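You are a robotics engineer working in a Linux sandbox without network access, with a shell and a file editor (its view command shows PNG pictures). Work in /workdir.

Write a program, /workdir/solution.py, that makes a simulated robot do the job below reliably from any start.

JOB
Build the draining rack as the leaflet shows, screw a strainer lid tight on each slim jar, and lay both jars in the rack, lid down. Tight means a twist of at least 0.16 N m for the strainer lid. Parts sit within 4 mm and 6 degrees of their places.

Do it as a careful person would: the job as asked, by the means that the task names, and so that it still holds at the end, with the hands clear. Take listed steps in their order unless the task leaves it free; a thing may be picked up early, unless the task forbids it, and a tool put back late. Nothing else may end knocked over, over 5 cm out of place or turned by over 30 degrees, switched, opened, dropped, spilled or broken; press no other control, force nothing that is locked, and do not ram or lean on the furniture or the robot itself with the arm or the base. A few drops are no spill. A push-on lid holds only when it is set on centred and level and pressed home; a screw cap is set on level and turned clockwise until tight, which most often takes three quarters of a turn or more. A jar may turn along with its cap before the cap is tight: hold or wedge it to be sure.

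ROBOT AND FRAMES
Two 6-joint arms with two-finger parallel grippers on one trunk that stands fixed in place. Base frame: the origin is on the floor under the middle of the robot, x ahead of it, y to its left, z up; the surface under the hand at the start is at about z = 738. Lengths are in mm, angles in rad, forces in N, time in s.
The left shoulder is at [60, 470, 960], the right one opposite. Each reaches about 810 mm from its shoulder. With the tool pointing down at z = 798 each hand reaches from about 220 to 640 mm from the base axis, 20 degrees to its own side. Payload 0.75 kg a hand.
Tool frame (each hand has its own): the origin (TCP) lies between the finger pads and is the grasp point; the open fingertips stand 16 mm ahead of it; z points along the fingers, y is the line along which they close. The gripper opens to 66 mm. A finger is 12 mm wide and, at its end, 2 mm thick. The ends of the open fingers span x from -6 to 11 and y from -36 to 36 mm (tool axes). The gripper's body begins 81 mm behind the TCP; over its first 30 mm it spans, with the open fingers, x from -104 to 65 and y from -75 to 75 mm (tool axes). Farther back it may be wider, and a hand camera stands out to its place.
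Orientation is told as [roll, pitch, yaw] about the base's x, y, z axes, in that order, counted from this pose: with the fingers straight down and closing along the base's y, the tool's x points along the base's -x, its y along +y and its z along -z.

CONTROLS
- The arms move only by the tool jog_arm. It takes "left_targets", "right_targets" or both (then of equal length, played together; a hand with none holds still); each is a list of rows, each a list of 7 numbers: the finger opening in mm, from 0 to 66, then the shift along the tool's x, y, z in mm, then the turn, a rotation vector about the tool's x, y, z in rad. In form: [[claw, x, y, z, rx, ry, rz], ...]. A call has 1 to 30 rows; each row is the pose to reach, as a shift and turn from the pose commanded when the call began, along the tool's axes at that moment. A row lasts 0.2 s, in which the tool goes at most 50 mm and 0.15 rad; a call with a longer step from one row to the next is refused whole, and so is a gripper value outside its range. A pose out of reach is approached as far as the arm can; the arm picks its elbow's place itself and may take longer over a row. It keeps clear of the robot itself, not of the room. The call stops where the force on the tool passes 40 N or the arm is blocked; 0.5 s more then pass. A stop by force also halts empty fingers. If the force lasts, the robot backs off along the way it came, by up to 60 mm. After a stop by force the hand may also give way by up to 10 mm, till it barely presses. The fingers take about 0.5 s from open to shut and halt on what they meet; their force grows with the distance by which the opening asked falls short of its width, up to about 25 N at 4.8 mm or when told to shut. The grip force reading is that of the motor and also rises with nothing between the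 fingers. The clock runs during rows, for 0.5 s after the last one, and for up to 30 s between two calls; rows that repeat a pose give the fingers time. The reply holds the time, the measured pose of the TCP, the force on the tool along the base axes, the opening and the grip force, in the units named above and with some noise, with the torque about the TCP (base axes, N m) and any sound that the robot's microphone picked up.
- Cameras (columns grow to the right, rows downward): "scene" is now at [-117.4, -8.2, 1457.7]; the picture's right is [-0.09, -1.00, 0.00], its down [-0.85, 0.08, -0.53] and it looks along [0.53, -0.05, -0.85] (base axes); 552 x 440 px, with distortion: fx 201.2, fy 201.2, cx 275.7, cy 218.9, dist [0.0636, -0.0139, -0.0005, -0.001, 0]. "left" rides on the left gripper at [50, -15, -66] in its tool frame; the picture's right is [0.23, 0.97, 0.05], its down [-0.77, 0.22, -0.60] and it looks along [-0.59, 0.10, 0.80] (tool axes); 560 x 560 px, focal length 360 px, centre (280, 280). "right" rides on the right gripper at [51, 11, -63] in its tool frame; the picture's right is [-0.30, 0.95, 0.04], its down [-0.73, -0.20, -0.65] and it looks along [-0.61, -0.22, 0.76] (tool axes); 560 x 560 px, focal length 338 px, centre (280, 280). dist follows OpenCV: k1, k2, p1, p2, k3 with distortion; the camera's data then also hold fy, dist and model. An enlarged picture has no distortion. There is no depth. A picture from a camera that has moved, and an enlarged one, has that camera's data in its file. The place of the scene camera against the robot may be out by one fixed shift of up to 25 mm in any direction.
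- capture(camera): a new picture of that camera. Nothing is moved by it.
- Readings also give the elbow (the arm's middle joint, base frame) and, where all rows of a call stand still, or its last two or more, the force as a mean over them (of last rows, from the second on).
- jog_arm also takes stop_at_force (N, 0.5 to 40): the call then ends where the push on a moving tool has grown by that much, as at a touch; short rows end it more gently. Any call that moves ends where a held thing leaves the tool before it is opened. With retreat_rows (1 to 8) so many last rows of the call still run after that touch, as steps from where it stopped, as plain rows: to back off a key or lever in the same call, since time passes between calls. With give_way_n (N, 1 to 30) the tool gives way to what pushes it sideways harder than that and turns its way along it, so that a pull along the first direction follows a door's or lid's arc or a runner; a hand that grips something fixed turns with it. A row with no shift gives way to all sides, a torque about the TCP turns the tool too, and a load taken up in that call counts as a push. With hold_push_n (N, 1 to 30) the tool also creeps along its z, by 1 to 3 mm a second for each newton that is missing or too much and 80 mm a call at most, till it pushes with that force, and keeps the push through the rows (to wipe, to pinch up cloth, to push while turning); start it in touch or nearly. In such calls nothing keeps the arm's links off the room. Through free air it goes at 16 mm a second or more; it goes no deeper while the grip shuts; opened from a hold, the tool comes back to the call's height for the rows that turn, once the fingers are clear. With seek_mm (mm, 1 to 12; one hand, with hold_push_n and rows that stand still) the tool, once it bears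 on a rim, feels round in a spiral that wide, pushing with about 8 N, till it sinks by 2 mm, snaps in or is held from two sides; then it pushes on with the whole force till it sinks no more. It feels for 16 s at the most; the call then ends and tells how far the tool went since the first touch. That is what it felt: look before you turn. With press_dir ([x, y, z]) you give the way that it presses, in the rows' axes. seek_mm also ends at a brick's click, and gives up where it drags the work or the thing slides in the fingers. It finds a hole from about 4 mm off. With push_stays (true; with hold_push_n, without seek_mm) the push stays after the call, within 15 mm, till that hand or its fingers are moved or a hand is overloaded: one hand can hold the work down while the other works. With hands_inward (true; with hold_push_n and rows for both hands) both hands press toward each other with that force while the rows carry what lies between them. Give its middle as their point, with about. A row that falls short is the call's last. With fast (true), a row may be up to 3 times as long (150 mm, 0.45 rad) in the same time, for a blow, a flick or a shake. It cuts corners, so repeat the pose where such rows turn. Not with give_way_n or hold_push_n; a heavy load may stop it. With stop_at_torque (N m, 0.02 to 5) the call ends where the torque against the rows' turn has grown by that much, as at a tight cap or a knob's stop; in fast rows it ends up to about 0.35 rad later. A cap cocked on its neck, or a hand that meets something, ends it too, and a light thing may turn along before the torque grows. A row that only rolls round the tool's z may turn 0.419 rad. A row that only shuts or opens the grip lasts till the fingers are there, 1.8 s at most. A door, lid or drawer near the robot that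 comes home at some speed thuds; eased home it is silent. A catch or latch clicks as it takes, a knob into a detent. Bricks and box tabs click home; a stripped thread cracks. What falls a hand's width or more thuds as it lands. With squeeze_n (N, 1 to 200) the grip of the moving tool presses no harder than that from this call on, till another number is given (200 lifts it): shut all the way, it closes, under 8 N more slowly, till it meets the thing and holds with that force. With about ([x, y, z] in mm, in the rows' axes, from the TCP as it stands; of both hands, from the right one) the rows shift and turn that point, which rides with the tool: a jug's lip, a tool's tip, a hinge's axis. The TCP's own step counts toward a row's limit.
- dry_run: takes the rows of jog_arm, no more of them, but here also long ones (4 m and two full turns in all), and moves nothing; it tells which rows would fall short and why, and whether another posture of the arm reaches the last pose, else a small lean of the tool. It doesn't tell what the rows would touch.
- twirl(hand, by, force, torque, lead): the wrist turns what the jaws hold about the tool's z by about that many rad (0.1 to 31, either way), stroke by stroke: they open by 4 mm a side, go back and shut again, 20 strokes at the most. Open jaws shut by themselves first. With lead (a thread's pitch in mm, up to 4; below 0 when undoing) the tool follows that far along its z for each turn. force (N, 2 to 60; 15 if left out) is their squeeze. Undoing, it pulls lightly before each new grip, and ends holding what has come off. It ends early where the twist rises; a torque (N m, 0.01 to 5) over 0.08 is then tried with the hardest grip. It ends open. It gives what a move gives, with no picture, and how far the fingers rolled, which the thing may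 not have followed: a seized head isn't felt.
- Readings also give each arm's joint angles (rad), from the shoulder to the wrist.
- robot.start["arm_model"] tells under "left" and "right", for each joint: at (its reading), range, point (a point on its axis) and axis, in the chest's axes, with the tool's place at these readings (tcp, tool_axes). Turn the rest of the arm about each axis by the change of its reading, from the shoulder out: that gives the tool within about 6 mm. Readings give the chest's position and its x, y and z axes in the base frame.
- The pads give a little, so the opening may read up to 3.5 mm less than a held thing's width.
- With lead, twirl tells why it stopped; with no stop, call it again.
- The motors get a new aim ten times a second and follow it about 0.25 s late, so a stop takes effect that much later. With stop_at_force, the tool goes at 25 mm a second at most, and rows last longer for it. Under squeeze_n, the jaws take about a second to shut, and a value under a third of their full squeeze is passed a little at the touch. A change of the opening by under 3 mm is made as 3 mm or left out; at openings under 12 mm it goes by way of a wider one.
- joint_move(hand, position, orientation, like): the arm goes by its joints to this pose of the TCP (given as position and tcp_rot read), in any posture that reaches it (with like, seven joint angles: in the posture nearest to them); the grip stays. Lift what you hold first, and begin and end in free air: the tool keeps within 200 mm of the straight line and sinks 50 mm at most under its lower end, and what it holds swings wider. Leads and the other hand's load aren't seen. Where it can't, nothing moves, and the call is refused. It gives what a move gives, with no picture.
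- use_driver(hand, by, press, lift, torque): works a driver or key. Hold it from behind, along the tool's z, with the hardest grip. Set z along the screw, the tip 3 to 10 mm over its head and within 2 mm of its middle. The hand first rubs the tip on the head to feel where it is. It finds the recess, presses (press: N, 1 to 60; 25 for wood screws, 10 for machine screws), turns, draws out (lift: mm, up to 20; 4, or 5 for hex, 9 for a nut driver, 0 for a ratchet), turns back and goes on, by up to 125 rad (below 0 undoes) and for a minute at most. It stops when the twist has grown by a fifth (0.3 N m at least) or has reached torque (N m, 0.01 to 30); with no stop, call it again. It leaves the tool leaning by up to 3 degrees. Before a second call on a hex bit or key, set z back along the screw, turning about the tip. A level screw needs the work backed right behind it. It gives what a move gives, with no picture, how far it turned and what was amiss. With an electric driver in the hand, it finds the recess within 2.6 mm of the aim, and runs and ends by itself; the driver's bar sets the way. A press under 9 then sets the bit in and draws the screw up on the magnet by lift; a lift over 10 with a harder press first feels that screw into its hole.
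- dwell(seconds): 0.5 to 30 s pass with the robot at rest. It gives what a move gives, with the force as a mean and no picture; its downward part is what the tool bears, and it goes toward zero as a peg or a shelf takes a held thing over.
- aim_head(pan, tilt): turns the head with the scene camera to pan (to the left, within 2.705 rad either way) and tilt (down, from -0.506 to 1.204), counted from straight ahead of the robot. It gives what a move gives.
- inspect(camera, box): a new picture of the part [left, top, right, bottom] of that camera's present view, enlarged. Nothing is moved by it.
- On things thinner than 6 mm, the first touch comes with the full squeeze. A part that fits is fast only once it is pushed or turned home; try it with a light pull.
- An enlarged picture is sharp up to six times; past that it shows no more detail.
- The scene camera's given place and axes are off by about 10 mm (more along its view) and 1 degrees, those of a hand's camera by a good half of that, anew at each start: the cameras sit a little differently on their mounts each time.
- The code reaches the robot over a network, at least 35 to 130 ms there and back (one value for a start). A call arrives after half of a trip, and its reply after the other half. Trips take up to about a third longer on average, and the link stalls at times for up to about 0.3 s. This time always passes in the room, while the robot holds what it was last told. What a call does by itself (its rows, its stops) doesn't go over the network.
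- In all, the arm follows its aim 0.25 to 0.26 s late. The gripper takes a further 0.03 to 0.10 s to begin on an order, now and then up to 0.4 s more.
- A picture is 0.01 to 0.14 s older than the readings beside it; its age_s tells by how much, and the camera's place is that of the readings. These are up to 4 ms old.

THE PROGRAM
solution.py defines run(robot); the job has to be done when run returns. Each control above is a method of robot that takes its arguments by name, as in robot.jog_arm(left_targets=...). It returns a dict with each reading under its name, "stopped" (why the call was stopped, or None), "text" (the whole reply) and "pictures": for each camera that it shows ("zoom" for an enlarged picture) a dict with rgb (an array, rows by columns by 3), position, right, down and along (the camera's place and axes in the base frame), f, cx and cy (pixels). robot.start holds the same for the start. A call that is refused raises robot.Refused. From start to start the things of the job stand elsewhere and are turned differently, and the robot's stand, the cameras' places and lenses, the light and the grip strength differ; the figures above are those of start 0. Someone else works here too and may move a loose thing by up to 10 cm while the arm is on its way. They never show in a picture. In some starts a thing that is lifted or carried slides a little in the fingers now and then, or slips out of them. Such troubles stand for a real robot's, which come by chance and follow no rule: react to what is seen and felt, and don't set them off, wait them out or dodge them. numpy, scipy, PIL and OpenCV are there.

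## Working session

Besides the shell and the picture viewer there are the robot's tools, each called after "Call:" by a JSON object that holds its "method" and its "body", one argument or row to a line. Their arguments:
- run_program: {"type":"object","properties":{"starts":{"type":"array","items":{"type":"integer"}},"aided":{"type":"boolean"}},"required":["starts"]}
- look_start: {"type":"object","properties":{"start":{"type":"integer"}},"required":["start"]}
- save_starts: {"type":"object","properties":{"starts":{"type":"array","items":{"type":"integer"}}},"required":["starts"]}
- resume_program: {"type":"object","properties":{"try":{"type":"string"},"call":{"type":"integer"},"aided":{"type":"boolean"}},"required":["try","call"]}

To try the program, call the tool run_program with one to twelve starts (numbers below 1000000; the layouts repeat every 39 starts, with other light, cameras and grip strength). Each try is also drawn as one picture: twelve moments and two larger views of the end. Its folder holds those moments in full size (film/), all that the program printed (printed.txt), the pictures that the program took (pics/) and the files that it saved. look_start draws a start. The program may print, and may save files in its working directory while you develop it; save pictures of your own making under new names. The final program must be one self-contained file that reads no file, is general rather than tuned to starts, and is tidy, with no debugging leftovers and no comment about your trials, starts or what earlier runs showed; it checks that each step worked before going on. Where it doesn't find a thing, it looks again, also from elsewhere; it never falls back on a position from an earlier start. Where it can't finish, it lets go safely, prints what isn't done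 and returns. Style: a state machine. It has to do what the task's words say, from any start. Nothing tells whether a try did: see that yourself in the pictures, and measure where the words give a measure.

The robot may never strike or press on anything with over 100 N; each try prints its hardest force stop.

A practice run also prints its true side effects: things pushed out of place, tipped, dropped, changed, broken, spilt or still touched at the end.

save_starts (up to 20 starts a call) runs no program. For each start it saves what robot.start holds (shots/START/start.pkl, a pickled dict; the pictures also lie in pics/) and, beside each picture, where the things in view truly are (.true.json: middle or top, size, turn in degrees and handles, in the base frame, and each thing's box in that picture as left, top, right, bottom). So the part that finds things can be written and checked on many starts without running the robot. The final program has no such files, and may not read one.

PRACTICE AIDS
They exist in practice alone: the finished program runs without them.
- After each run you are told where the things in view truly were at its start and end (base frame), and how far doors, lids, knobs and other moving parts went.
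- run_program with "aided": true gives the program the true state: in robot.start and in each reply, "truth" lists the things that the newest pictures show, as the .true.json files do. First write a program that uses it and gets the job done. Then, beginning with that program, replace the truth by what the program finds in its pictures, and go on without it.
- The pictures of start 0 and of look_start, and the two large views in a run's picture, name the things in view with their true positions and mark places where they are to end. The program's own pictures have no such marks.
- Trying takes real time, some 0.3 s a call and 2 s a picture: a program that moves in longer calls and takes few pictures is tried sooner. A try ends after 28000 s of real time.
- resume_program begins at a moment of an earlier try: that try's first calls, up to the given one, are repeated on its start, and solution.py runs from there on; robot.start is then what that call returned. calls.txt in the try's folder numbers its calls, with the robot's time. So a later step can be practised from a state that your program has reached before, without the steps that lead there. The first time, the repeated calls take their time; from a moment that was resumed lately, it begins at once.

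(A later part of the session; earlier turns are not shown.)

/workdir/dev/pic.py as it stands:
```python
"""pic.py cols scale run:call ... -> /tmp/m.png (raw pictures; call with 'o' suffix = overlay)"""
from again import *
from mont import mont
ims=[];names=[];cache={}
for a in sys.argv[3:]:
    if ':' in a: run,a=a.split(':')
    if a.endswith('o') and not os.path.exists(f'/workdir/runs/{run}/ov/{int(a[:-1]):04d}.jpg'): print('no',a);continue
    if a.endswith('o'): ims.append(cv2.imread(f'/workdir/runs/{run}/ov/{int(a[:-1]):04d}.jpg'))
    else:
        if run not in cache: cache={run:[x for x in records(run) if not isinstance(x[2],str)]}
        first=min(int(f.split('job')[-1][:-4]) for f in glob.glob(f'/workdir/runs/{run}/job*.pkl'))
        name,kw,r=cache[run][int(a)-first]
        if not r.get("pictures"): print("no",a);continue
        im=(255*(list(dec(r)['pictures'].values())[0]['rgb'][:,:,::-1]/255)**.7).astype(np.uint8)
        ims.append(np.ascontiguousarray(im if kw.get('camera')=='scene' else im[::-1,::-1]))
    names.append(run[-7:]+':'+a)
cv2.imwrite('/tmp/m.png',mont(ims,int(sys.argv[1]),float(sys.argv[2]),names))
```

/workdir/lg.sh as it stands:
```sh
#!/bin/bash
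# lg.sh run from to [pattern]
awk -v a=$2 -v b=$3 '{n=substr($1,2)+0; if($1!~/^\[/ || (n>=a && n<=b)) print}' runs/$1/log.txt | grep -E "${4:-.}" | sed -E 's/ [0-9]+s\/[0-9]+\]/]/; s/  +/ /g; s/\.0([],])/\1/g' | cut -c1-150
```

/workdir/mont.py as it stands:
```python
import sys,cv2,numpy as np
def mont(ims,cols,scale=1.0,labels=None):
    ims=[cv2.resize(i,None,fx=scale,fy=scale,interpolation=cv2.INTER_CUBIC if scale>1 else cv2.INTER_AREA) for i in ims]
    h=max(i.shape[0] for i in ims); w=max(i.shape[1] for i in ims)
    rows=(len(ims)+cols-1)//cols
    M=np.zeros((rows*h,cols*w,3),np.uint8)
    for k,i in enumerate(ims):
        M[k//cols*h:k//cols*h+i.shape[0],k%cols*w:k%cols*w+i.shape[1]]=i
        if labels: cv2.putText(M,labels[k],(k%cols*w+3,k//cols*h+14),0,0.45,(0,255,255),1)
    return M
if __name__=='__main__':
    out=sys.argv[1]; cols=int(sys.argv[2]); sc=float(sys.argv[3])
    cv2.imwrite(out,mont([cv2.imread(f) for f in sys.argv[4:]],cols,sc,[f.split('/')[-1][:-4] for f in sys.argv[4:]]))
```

Call:
{"method": "run_program", "body": {
  "starts": [156,157,158,159,160,161,162,163,164,165,166,167],
  "aided": true
}}

```text
start 156: the program ran to its end; ended at 1038 s after 696 calls; force stops 0; side effects: none; picture: runs/046_start156/film.png
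truly, at the start (base frame, mm): rack base middle [529.0, -7.0, 755.0], turned -89.0 degrees; rack rail middle [496.0, 246.0, 772.0], turned -2.0 degrees; rack rail middle [551.0, 244.0, 772.0], turned -2.0 degrees; rack rail middle [606.0, 242.0, 772.0], turned -2.0 degrees; rack side middle [546.0, -400.0, 804.0], turned 92.0 degrees; slim jar middle [590.0, -212.0, 807.0], turned -135.0 degrees; rack side middle [560.0, -434.0, 804.0], turned 92.0 degrees; slim jar middle [588.0, -316.0, 807.0], turned -58.0 degrees; strainer lid middle [486.0, -209.0, 761.0], turned -109.0 degrees; strainer lid middle [500.0, -322.0, 761.0], turned -127.0 degrees; jar board middle [555.0, -320.0, 756.0], turned -88.0 degrees; rail board middle [551.0, 244.0, 759.0], turned -92.0 degrees
truly, at the end (base frame, mm): rack base middle [284.0, -47.0, 755.0], turned 94.0 degrees; rack rail middle [320.0, -44.0, 791.0], turned 3.0 degrees; rack rail middle [266.0, -47.0, 808.0], turned 3.0 degrees; rack rail middle [231.0, -50.0, 843.0], turned -176.0 degrees; rack side middle [273.0, 43.0, 802.0], turned 94.0 degrees; slim jar middle [274.0, -8.0, 845.0], turned -117.0 degrees; rack side middle [283.0, -136.0, 802.0], turned 94.0 degrees; slim jar middle [279.0, -87.0, 845.0], turned -29.0 degrees; strainer lid middle [314.0, -85.0, 809.0], turned -42.0 degrees; strainer lid middle [309.0, -6.0, 809.0], turned 142.0 degrees; jar board middle [555.0, -320.0, 756.0], turned -88.0 degrees; rail board middle [551.0, 244.0, 759.0], turned -92.0 degrees
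The rack is built, and both jars lie in it with their lids tight.

start 157: the program ran to its end; ended at 1044 s after 695 calls; force stops 0; side effects: none; picture: runs/046_start157/film.png
truly, at the start (base frame, mm): rack base middle [510.0, -45.0, 747.0], turned 173.0 degrees; rack rail middle [461.0, 211.0, 764.0], turned -9.0 degrees; rack rail middle [516.0, 203.0, 764.0], turned -23.0 degrees; rack rail middle [570.0, 195.0, 764.0], turned -9.0 degrees; rack side middle [492.0, -432.0, 796.0], turned 85.0 degrees; slim jar middle [536.0, -263.0, 799.0], turned -91.0 degrees; rack side middle [489.0, -477.0, 796.0], turned 85.0 degrees; slim jar middle [543.0, -384.0, 799.0], turned 131.0 degrees; strainer lid middle [450.0, -276.0, 753.0], turned 179.0 degrees; strainer lid middle [437.0, -377.0, 753.0], turned -95.0 degrees; jar board middle [498.0, -363.0, 748.0], turned -95.0 degrees; rail board middle [515.0, 203.0, 751.0], turned -99.0 degrees
truly, at the end (base frame, mm): rack base middle [296.0, -52.0, 747.0], turned 91.0 degrees; rack rail middle [278.0, -52.0, 800.0], turned 1.0 degrees; rack rail middle [331.0, -52.0, 783.0], turned 1.0 degrees; rack rail middle [243.0, -53.0, 835.0], turned 1.0 degrees; rack side middle [288.0, 38.0, 794.0], turned 91.0 degrees; slim jar middle [288.0, -90.0, 837.0], turned 27.0 degrees; rack side middle [291.0, -142.0, 794.0], turned 91.0 degrees; slim jar middle [287.0, -13.0, 837.0], turned -41.0 degrees; strainer lid middle [324.0, -89.0, 801.0], turned 45.0 degrees; strainer lid middle [322.0, -12.0, 801.0], turned 113.0 degrees; jar board middle [498.0, -363.0, 748.0], turned -94.0 degrees; rail board middle [515.0, 203.0, 751.0], turned -99.0 degrees
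The rack is built, and both jars lie in it with their lids tight.

start 158: the program ran to its end; ended at 1000 s after 667 calls; force stops 0; side effects: none; picture: runs/046_start158/film.png
truly, at the start (base frame, mm): rack base middle [437.0, -12.0, 754.0], turned 85.0 degrees; rack rail middle [453.0, 250.0, 771.0], turned -1.0 degrees; rack rail middle [508.0, 249.0, 771.0], turned -1.0 degrees; rack rail middle [563.0, 248.0, 771.0], turned 179.0 degrees; rack side middle [526.0, -356.0, 804.0], turned 95.0 degrees; slim jar middle [572.0, -197.0, 806.0], turned -105.0 degrees; rack side middle [523.0, -402.0, 804.0], turned -86.0 degrees; slim jar middle [554.0, -288.0, 806.0], turned -18.0 degrees; strainer lid middle [473.0, -232.0, 760.0], turned 76.0 degrees; strainer lid middle [478.0, -314.0, 760.0], turned -3.0 degrees; jar board middle [521.0, -303.0, 755.0], turned -91.0 degrees; rail board middle [507.0, 249.0, 758.0], turned -91.0 degrees
truly, at the end (base frame, mm): rack base middle [299.0, -46.0, 754.0], turned 91.0 degrees; rack rail middle [335.0, -47.0, 791.0], turned 1.0 degrees; rack rail middle [246.0, -48.0, 843.0], turned 1.0 degrees; rack rail middle [281.0, -45.0, 808.0], turned -179.0 degrees; rack side middle [295.0, -137.0, 802.0], turned 91.0 degrees; slim jar middle [290.0, -7.0, 844.0], turned -145.0 degrees; rack side middle [292.0, 43.0, 802.0], turned 91.0 degrees; slim jar middle [292.0, -87.0, 844.0], turned -50.0 degrees; strainer lid middle [327.0, -86.0, 809.0], turned 147.0 degrees; strainer lid middle [326.0, -7.0, 809.0], turned 36.0 degrees; jar board middle [521.0, -303.0, 755.0], turned -91.0 degrees; rail board middle [507.0, 249.0, 758.0], turned -91.0 degrees
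The rack is built, and both jars lie in it with their lids tight.

start 159: the program ran to its end; ended at 1002 s after 696 calls; force stops 0; side effects: none; picture: runs/046_start159/film.png
truly, at the start (base frame, mm): rack base middle [534.0, -78.0, 743.0], turned 0.0 degrees; rack rail middle [484.0, 236.0, 760.0], turned -4.0 degrees; rack rail middle [539.0, 232.0, 760.0], turned -4.0 degrees; rack rail middle [594.0, 229.0, 760.0], turned -4.0 degrees; rack side middle [525.0, -392.0, 793.0], turned 98.0 degrees; slim jar middle [525.0, -228.0, 795.0], turned 97.0 degrees; rack side middle [507.0, -441.0, 793.0], turned 93.0 degrees; slim jar middle [547.0, -304.0, 795.0], turned -164.0 degrees; strainer lid middle [430.0, -250.0, 749.0], turned 166.0 degrees; strainer lid middle [456.0, -331.0, 749.0], turned -92.0 degrees; jar board middle [497.0, -340.0, 744.0], turned -83.0 degrees; rail board middle [538.0, 232.0, 747.0], turned -94.0 degrees
truly, at the end (base frame, mm): rack base middle [294.0, -52.0, 743.0], turned 87.0 degrees; rack rail middle [330.0, -53.0, 780.0], turned -3.0 degrees; rack rail middle [277.0, -51.0, 797.0], turned -3.0 degrees; rack rail middle [241.0, -49.0, 832.0], turned -3.0 degrees; rack side middle [284.0, -141.0, 791.0], turned 87.0 degrees; slim jar middle [288.0, -12.0, 834.0], turned 8.0 degrees; rack side middle [293.0, 38.0, 791.0], turned 87.0 degrees; slim jar middle [285.0, -88.0, 834.0], turned 98.0 degrees; strainer lid middle [320.0, -90.0, 798.0], turned 77.0 degrees; strainer lid middle [323.0, -13.0, 798.0], turned 110.0 degrees; jar board middle [497.0, -340.0, 744.0], turned -83.0 degrees; rail board middle [538.0, 232.0, 747.0], turned -94.0 degrees
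The rack is built, and both jars lie in it with their lids tight.

start 160: the program ran to its end; ended at 1020 s after 684 calls; force stops 0; side effects: none; picture: runs/046_start160/film.png
truly, at the start (base frame, mm): rack base middle [450.0, -3.0, 759.0], turned -77.0 degrees; rack rail middle [392.0, 263.0, 776.0], turned 9.0 degrees; rack rail middle [446.0, 271.0, 776.0], turned 9.0 degrees; rack rail middle [500.0, 280.0, 776.0], turned 9.0 degrees; rack side middle [503.0, -384.0, 808.0], turned 83.0 degrees; slim jar middle [549.0, -211.0, 811.0], turned 126.0 degrees; rack side middle [485.0, -400.0, 808.0], turned 82.0 degrees; slim jar middle [528.0, -321.0, 811.0], turned -70.0 degrees; strainer lid middle [478.0, -197.0, 765.0], turned 53.0 degrees; strainer lid middle [466.0, -289.0, 765.0], turned -106.0 degrees; rail board middle [445.0, 271.0, 763.0], turned -81.0 degrees; jar board middle [506.0, -300.0, 760.0], turned -97.0 degrees; rack leaflet middle [767.0, 37.0, 881.0], turned -82.0 degrees
truly, at the end (base frame, mm): rack base middle [284.0, -51.0, 759.0], turned 91.0 degrees; rack rail middle [231.0, -52.0, 847.0], turned 1.0 degrees; rack rail middle [266.0, -51.0, 812.0], turned 1.0 degrees; rack rail middle [319.0, -50.0, 795.0], turned 1.0 degrees; rack side middle [280.0, -141.0, 806.0], turned 91.0 degrees; slim jar middle [275.0, -11.0, 849.0], turned -37.0 degrees; rack side middle [275.0, 39.0, 806.0], turned 92.0 degrees; slim jar middle [277.0, -90.0, 849.0], turned -3.0 degrees; strainer lid middle [312.0, -89.0, 813.0], turned 117.0 degrees; strainer lid middle [310.0, -10.0, 813.0], turned 122.0 degrees; rail board middle [445.0, 271.0, 763.0], turned -81.0 degrees; jar board middle [506.0, -300.0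, 760.0], turned -97.0 degrees
The rack is built, and both jars lie in it with their lids tight.

start 161: the program ran to its end; ended at 1009 s after 698 calls; force stops 0; side effects: none; picture: runs/046_start161/film.png
truly, at the start (base frame, mm): rack base middle [558.0, -7.0, 740.0], turned -102.0 degrees; rack rail middle [452.0, 274.0, 757.0], turned -16.0 degrees; rack rail middle [505.0, 259.0, 757.0], turned -3.0 degrees; rack rail middle [558.0, 244.0, 757.0], turned -16.0 degrees; rack side middle [565.0, -386.0, 789.0], turned 108.0 degrees; slim jar middle [550.0, -212.0, 792.0], turned -149.0 degrees; rack side middle [569.0, -415.0, 789.0], turned 103.0 degrees; slim jar middle [596.0, -285.0, 792.0], turned -124.0 degrees; strainer lid middle [464.0, -224.0, 746.0], turned 46.0 degrees; strainer lid middle [490.0, -302.0, 746.0], turned 91.0 degrees; jar board middle [543.0, -303.0, 741.0], turned -77.0 degrees; rail board middle [504.0, 259.0, 744.0], turned -106.0 degrees
truly, at the end (base frame, mm): rack base middle [286.0, -52.0, 740.0], turned 92.0 degrees; rack rail middle [321.0, -51.0, 776.0], turned 2.0 degrees; rack rail middle [233.0, -54.0, 829.0], turned 2.0 degrees; rack rail middle [268.0, -53.0, 793.0], turned 2.0 degrees; rack side middle [283.0, -142.0, 787.0], turned 92.0 degrees; slim jar middle [279.0, -91.0, 830.0], turned 85.0 degrees; rack side middle [277.0, 38.0, 787.0], turned 92.0 degrees; slim jar middle [276.0, -12.0, 830.0], turned -125.0 degrees; strainer lid middle [314.0, -90.0, 794.0], turned -176.0 degrees; strainer lid middle [312.0, -11.0, 794.0], turned -70.0 degrees; rail board middle [504.0, 259.0, 744.0], turned -106.0 degrees; jar board middle [542.0, -303.0, 741.0], turned -77.0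 degrees
The rack is built, and both jars lie in it with their lids tight.

start 162: the program ran to its end; ended at 1064 s after 737 calls; force stops 0; side effects: none; picture: runs/046_start162/film.png
truly, at the start (base frame, mm): rack base middle [548.0, -11.0, 759.0], turned 9.0 degrees; rack rail middle [472.0, 274.0, 771.0], turned 157.0 degrees; rack rail middle [550.0, 273.0, 776.0], turned 0.0 degrees; rack rail middle [612.0, 286.0, 771.0], turned 178.0 degrees; rack side middle [586.0, -342.0, 808.0], turned 101.0 degrees; slim jar middle [612.0, -182.0, 811.0], turned -18.0 degrees; rack side middle [606.0, -365.0, 808.0], turned 111.0 degrees; slim jar middle [592.0, -259.0, 811.0], turned -173.0 degrees; strainer lid middle [507.0, -179.0, 765.0], turned 16.0 degrees; strainer lid middle [515.0, -276.0, 765.0], turned 102.0 degrees; jar board middle [572.0, -274.0, 760.0], turned -79.0 degrees; rail board middle [550.0, 273.0, 763.0], turned -90.0 degrees
truly, at the end (base frame, mm): rack base middle [303.0, -45.0, 759.0], turned 92.0 degrees; rack rail middle [285.0, -47.0, 812.0], turned -178.0 degrees; rack rail middle [339.0, -43.0, 795.0], turned 2.0 degrees; rack rail middle [250.0, -48.0, 847.0], turned -178.0 degrees; rack side middle [294.0, 44.0, 806.0], turned 92.0 degrees; slim jar middle [294.0, -9.0, 849.0], turned 112.0 degrees; rack side middle [300.0, -136.0, 806.0], turned 92.0 degrees; slim jar middle [297.0, -86.0, 849.0], turned 110.0 degrees; strainer lid middle [331.0, -85.0, 813.0], turned -124.0 degrees; strainer lid middle [329.0, -8.0, 813.0], turned -78.0 degrees; rail board middle [560.0, 272.0, 763.0], turned -91.0 degrees; jar board middle [572.0, -274.0, 760.0], turned -79.0 degrees
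The rack is built, and both jars lie in it with their lids tight.

start 163: the program ran to its end; ended at 1048 s after 700 calls; force stops 0; side effects: none; picture: runs/046_start163/film.png
truly, at the start (base frame, mm): rack base middle [424.0, -46.0, 752.0], turned 180.0 degrees; rack rail middle [510.0, 239.0, 769.0], turned 2.0 degrees; rack rail middle [565.0, 240.0, 769.0], turned 2.0 degrees; rack rail middle [620.0, 242.0, 769.0], turned 2.0 degrees; rack side middle [551.0, -389.0, 801.0], turned 90.0 degrees; slim jar middle [604.0, -214.0, 804.0], turned -103.0 degrees; rack side middle [551.0, -434.0, 801.0], turned 90.0 degrees; slim jar middle [589.0, -305.0, 804.0], turned -4.0 degrees; strainer lid middle [505.0, -247.0, 758.0], turned -131.0 degrees; strainer lid middle [513.0, -332.0, 758.0], turned 21.0 degrees; jar board middle [551.0, -319.0, 753.0], turned -90.0 degrees; rail board middle [564.0, 240.0, 756.0], turned -88.0 degrees
truly, at the end (base frame, mm): rack base middle [300.0, -48.0, 752.0], turned 92.0 degrees; rack rail middle [336.0, -49.0, 788.0], turned 2.0 degrees; rack rail middle [283.0, -50.0, 805.0], turned 2.0 degrees; rack rail middle [247.0, -51.0, 840.0], turned -1.0 degrees; rack side middle [292.0, 41.0, 799.0], turned 91.0 degrees; slim jar middle [291.0, -10.0, 842.0], turned -147.0 degrees; rack side middle [297.0, -139.0, 799.0], turned 91.0 degrees; slim jar middle [293.0, -89.0, 842.0], turned -65.0 degrees; strainer lid middle [327.0, -9.0, 806.0], turned 153.0 degrees; strainer lid middle [329.0, -88.0, 806.0], turned -160.0 degrees; jar board middle [552.0, -319.0, 753.0], turned -90.0 degrees; rail board middle [567.0, 240.0, 756.0], turned -88.0 degrees
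draw_base: the base is not where it was
The rack is built, and both jars lie in it with their lids tight.

start 164: the program ran to its end; ended at 1025 s after 700 calls; force stops 0; side effects: none; picture: runs/046_start164/film.png
truly, at the start (base frame, mm): rack base middle [517.0, -23.0, 745.0], turned -99.0 degrees; rack rail middle [517.0, 237.0, 762.0], turned -1.0 degrees; rack rail middle [572.0, 236.0, 762.0], turned -1.0 degrees; rack rail middle [627.0, 236.0, 762.0], turned -1.0 degrees; rack side middle [577.0, -389.0, 794.0], turned 94.0 degrees; slim jar middle [606.0, -200.0, 797.0], turned -138.0 degrees; rack side middle [571.0, -421.0, 794.0], turned 91.0 degrees; slim jar middle [629.0, -307.0, 797.0], turned 150.0 degrees; strainer lid middle [506.0, -221.0, 751.0], turned 78.0 degrees; strainer lid middle [518.0, -331.0, 751.0], turned 152.0 degrees; rail board middle [571.0, 236.0, 749.0], turned -91.0 degrees; jar board middle [570.0, -306.0, 746.0], turned -89.0 degrees
truly, at the end (base frame, mm): rack base middle [280.0, -50.0, 745.0], turned 94.0 degrees; rack rail middle [315.0, -50.0, 781.0], turned 4.0 degrees; rack rail middle [262.0, -53.0, 798.0], turned 4.0 degrees; rack rail middle [227.0, -54.0, 833.0], turned 4.0 degrees; rack side middle [268.0, 38.0, 792.0], turned 94.0 degrees; slim jar middle [275.0, -89.0, 835.0], turned 78.0 degrees; rack side middle [280.0, -141.0, 792.0], turned 94.0 degrees; slim jar middle [269.0, -11.0, 835.0], turned -51.0 degrees; strainer lid middle [309.0, -87.0, 799.0], turned 179.0 degrees; strainer lid middle [304.0, -9.0, 799.0], turned -90.0 degrees; jar board middle [570.0, -306.0, 746.0], turned -89.0 degrees; rail board middle [572.0, 236.0, 749.0], turned -91.0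 degrees
The rack is built, and both jars lie in it with their lids tight.

start 165: the program ran to its end; ended at 999 s after 669 calls; force stops 0; side effects: none; picture: runs/046_start165/film.png
truly, at the start (base frame, mm): rack base middle [545.0, -9.0, 748.0], turned -9.0 degrees; rack rail middle [470.0, 290.0, 765.0], turned -18.0 degrees; rack rail middle [522.0, 273.0, 765.0], turned -18.0 degrees; rack rail middle [574.0, 256.0, 765.0], turned -18.0 degrees; rack side middle [493.0, -368.0, 798.0], turned 81.0 degrees; slim jar middle [554.0, -223.0, 800.0], turned 28.0 degrees; rack side middle [510.0, -399.0, 798.0], turned 72.0 degrees; slim jar middle [530.0, -309.0, 800.0], turned 133.0 degrees; strainer lid middle [463.0, -189.0, 754.0], turned 101.0 degrees; strainer lid middle [453.0, -269.0, 754.0], turned 24.0 degrees; jar board middle [504.0, -299.0, 749.0], turned -99.0 degrees; rail board middle [521.0, 273.0, 752.0], turned -108.0 degrees
truly, at the end (base frame, mm): rack base middle [302.0, -44.0, 748.0], turned 93.0 degrees; rack rail middle [338.0, -42.0, 785.0], turned 3.0 degrees; rack rail middle [284.0, -43.0, 802.0], turned 3.0 degrees; rack rail middle [249.0, -46.0, 837.0], turned 3.0 degrees; rack side middle [291.0, 46.0, 796.0], turned 93.0 degrees; slim jar middle [292.0, -6.0, 839.0], turned 79.0 degrees; rack side middle [301.0, -134.0, 796.0], turned 93.0 degrees; slim jar middle [296.0, -82.0, 839.0], turned 154.0 degrees; strainer lid middle [331.0, -80.0, 803.0], turned 105.0 degrees; strainer lid middle [327.0, -4.0, 803.0], turned 5.0 degrees; jar board middle [504.0, -299.0, 749.0], turned -99.0 degrees; rail board middle [521.0, 273.0, 752.0], turned -108.0 degrees
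The rack is built, and both jars lie in it with their lids tight.

start 166: the program ran to its end; ended at 1001 s after 683 calls; force stops 0; side effects: none; picture: runs/046_start166/film.png
truly, at the start (base frame, mm): rack base middle [538.0, 40.0, 758.0], turned -85.0 degrees; rack rail middle [462.0, 296.0, 775.0], turned -177.0 degrees; rack rail middle [517.0, 299.0, 775.0], turned -165.0 degrees; rack rail middle [572.0, 302.0, 775.0], turned 3.0 degrees; rack side middle [547.0, -343.0, 808.0], turned 89.0 degrees; slim jar middle [592.0, -192.0, 810.0], turned 176.0 degrees; rack side middle [525.0, -377.0, 808.0], turned 91.0 degrees; slim jar middle [580.0, -297.0, 810.0], turned 27.0 degrees; strainer lid middle [506.0, -196.0, 764.0], turned 23.0 degrees; strainer lid middle [500.0, -292.0, 764.0], turned -175.0 degrees; rail board middle [517.0, 299.0, 762.0], turned -87.0 degrees; jar board middle [548.0, -273.0, 759.0], turned -91.0 degrees
truly, at the end (base frame, mm): rack base middle [296.0, -46.0, 758.0], turned 91.0 degrees; rack rail middle [332.0, -48.0, 795.0], turned 2.0 degrees; rack rail middle [279.0, -49.0, 812.0], turned -178.0 degrees; rack rail middle [243.0, -51.0, 847.0], turned 2.0 degrees; rack side middle [293.0, -137.0, 806.0], turned 91.0 degrees; slim jar middle [287.0, -8.0, 849.0], turned -80.0 degrees; rack side middle [288.0, 43.0, 806.0], turned 91.0 degrees; slim jar middle [289.0, -85.0, 849.0], turned -95.0 degrees; strainer lid middle [324.0, -84.0, 813.0], turned -151.0 degrees; strainer lid middle [322.0, -7.0, 813.0], turned -157.0 degrees; rail board middle [519.0, 299.0, 762.0], turned -87.0 degrees; jar board middle [548.0, -274.0, 759.0], turned -91.0 degrees
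The rack is built, and both jars lie in it with their lids tight.

start 167: the program ran to its end; ended at 1053 s after 685 calls; force stops 0; side effects: none; picture: runs/046_start167/film.png
truly, at the start (base frame, mm): rack base middle [450.0, 41.0, 757.0], turned -176.0 degrees; rack rail middle [478.0, 320.0, 774.0], turned 2.0 degrees; rack rail middle [533.0, 322.0, 774.0], turned 2.0 degrees; rack rail middle [587.0, 324.0, 774.0], turned 2.0 degrees; rack side middle [591.0, -292.0, 806.0], turned 111.0 degrees; slim jar middle [573.0, -92.0, 809.0], turned 177.0 degrees; rack side middle [599.0, -323.0, 806.0], turned 108.0 degrees; slim jar middle [601.0, -210.0, 809.0], turned 25.0 degrees; strainer lid middle [508.0, -129.0, 763.0], turned -107.0 degrees; strainer lid middle [530.0, -221.0, 763.0], turned -89.0 degrees; jar board middle [563.0, -214.0, 758.0], turned -72.0 degrees; rail board middle [532.0, 322.0, 761.0], turned -88.0 degrees
truly, at the end (base frame, mm): rack base middle [295.0, -46.0, 757.0], turned 91.0 degrees; rack rail middle [330.0, -46.0, 793.0], turned 1.0 degrees; rack rail middle [277.0, -46.0, 810.0], turned 1.0 degrees; rack rail middle [241.0, -47.0, 845.0], turned 1.0 degrees; rack side middle [287.0, 44.0, 804.0], turned 91.0 degrees; slim jar middle [287.0, -84.0, 847.0], turned 109.0 degrees; rack side middle [290.0, -134.0, 804.0], turned 91.0 degrees; slim jar middle [286.0, -7.0, 847.0], turned 81.0 degrees; strainer lid middle [321.0, -6.0, 811.0], turned 115.0 degrees; strainer lid middle [322.0, -83.0, 812.0], turned -63.0 degrees; rail board middle [533.0, 322.0, 761.0], turned -88.0 degrees
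The rack is built, and both jars lie in it with their lids tight.
```

```bash
cd /workdir && ./lg.sh 046_start163 690 99999 'truth|END' ; ./lg.sh 046_start163 0 99999 'rail \[' | tail -12; tail -9 runs/046_start163/calls.txt; ./py dev/pic.py 2 1.4 046_start163:695 696
```

```text
[700] truth rail [283, -49, 805] 2.0 90 est-true [ 2.97 1.37 -0.39] 92.0
[700] truth rail [248, -49, 840] 4.0 90 est-true [2.19 0.15 0.02] 91.9
[700] truth rail [336, -49, 788] 1.0 90 est-true [ 2.42 1.73 -0.56] 91.7
[700] truth jar board [551, -319, 753] -90.0 0 est-true [ 5.6 4.79 -0.41] -90.0
[700] truth rail board [567, 240, 756] -88.0 0 est-true [-0.65 5.3 -3.52] -88.2
[700] truth side [296, -138, 799] 92.0 1 est-true [ 4.04 0.59 -0.6 ] 91.5
[700] truth side [292, 41, 799] 91.0 1 est-true [ 1.91 1.94 -0.39] 92.2
[700] truth base [301, -48, 752] 91.0 0 est-true [ 1.72 0.68 -1.24] 91.8
[700] END closed jar [258.86 -88.51 878.84] -79.6
[700] END closed jar [255.9 -9.71 879.36] 99.3
[700] END rail [285.97 -47.63 804.61] 92.0
[700] END rail [250.19 -48.85 840.02] 91.9
[700] END rail [338.42 -47.27 787.44] 91.7
[700] END jar board [ 556.57 -314.22 741.59] -90.0
[700] END rail board [566.35 245.3 741.48] -88.2
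[700] END side [ 299.83 -137.16 747. ] 91.5
[700] END side [293.81 42.55 747.21] 92.2
[700] END base [296.71 -47.53 741.11] 91.8
[326] GRIP left rail [620. 246. 25.] [-3. 1. 6.] z [ 0.2 0. -1. ] w 10 m -5.7
[339] carried rail [620, 242, 769] -> [621, 242, 798] 1.0 90
[344] carried rail [621, 242, 798] -> [245, -48, 875] 25.0 90
[349] carried rail [245, -48, 875] -> [247, -50, 862] -9.0 90
[355] carried rail [247, -50, 862] -> [248, -49, 852] 11.0 90
[359] carried rail [248, -49, 852] -> [248, -49, 840] 4.0 90
[700] truth rail [283, -49, 805] 2.0 90 est-true [ 2.97 1.37 -0.39] 92.0
[700] truth rail [248, -49, 840] 4.0 90 est-true [2.19 0.15 0.02] 91.9
[700] truth rail [336, -49, 788] 1.0 90 est-true [ 2.42 1.73 -0.56] 91.7
[700] END rail [285.97 -47.63 804.61] 92.0
[700] END rail [250.19 -48.85 840.02] 91.9
[700] END rail [338.42 -47.27 787.44] 91.7
692 1035.9 s inspect
693 1042.9 s jog_arm
694 1047.1 s jog_arm
695 1047.2 s inspect
696 1047.3 s inspect
697 1047.4 s inspect
698 1047.5 s inspect
699 1047.6 s inspect
700 1047.7 s inspect
```

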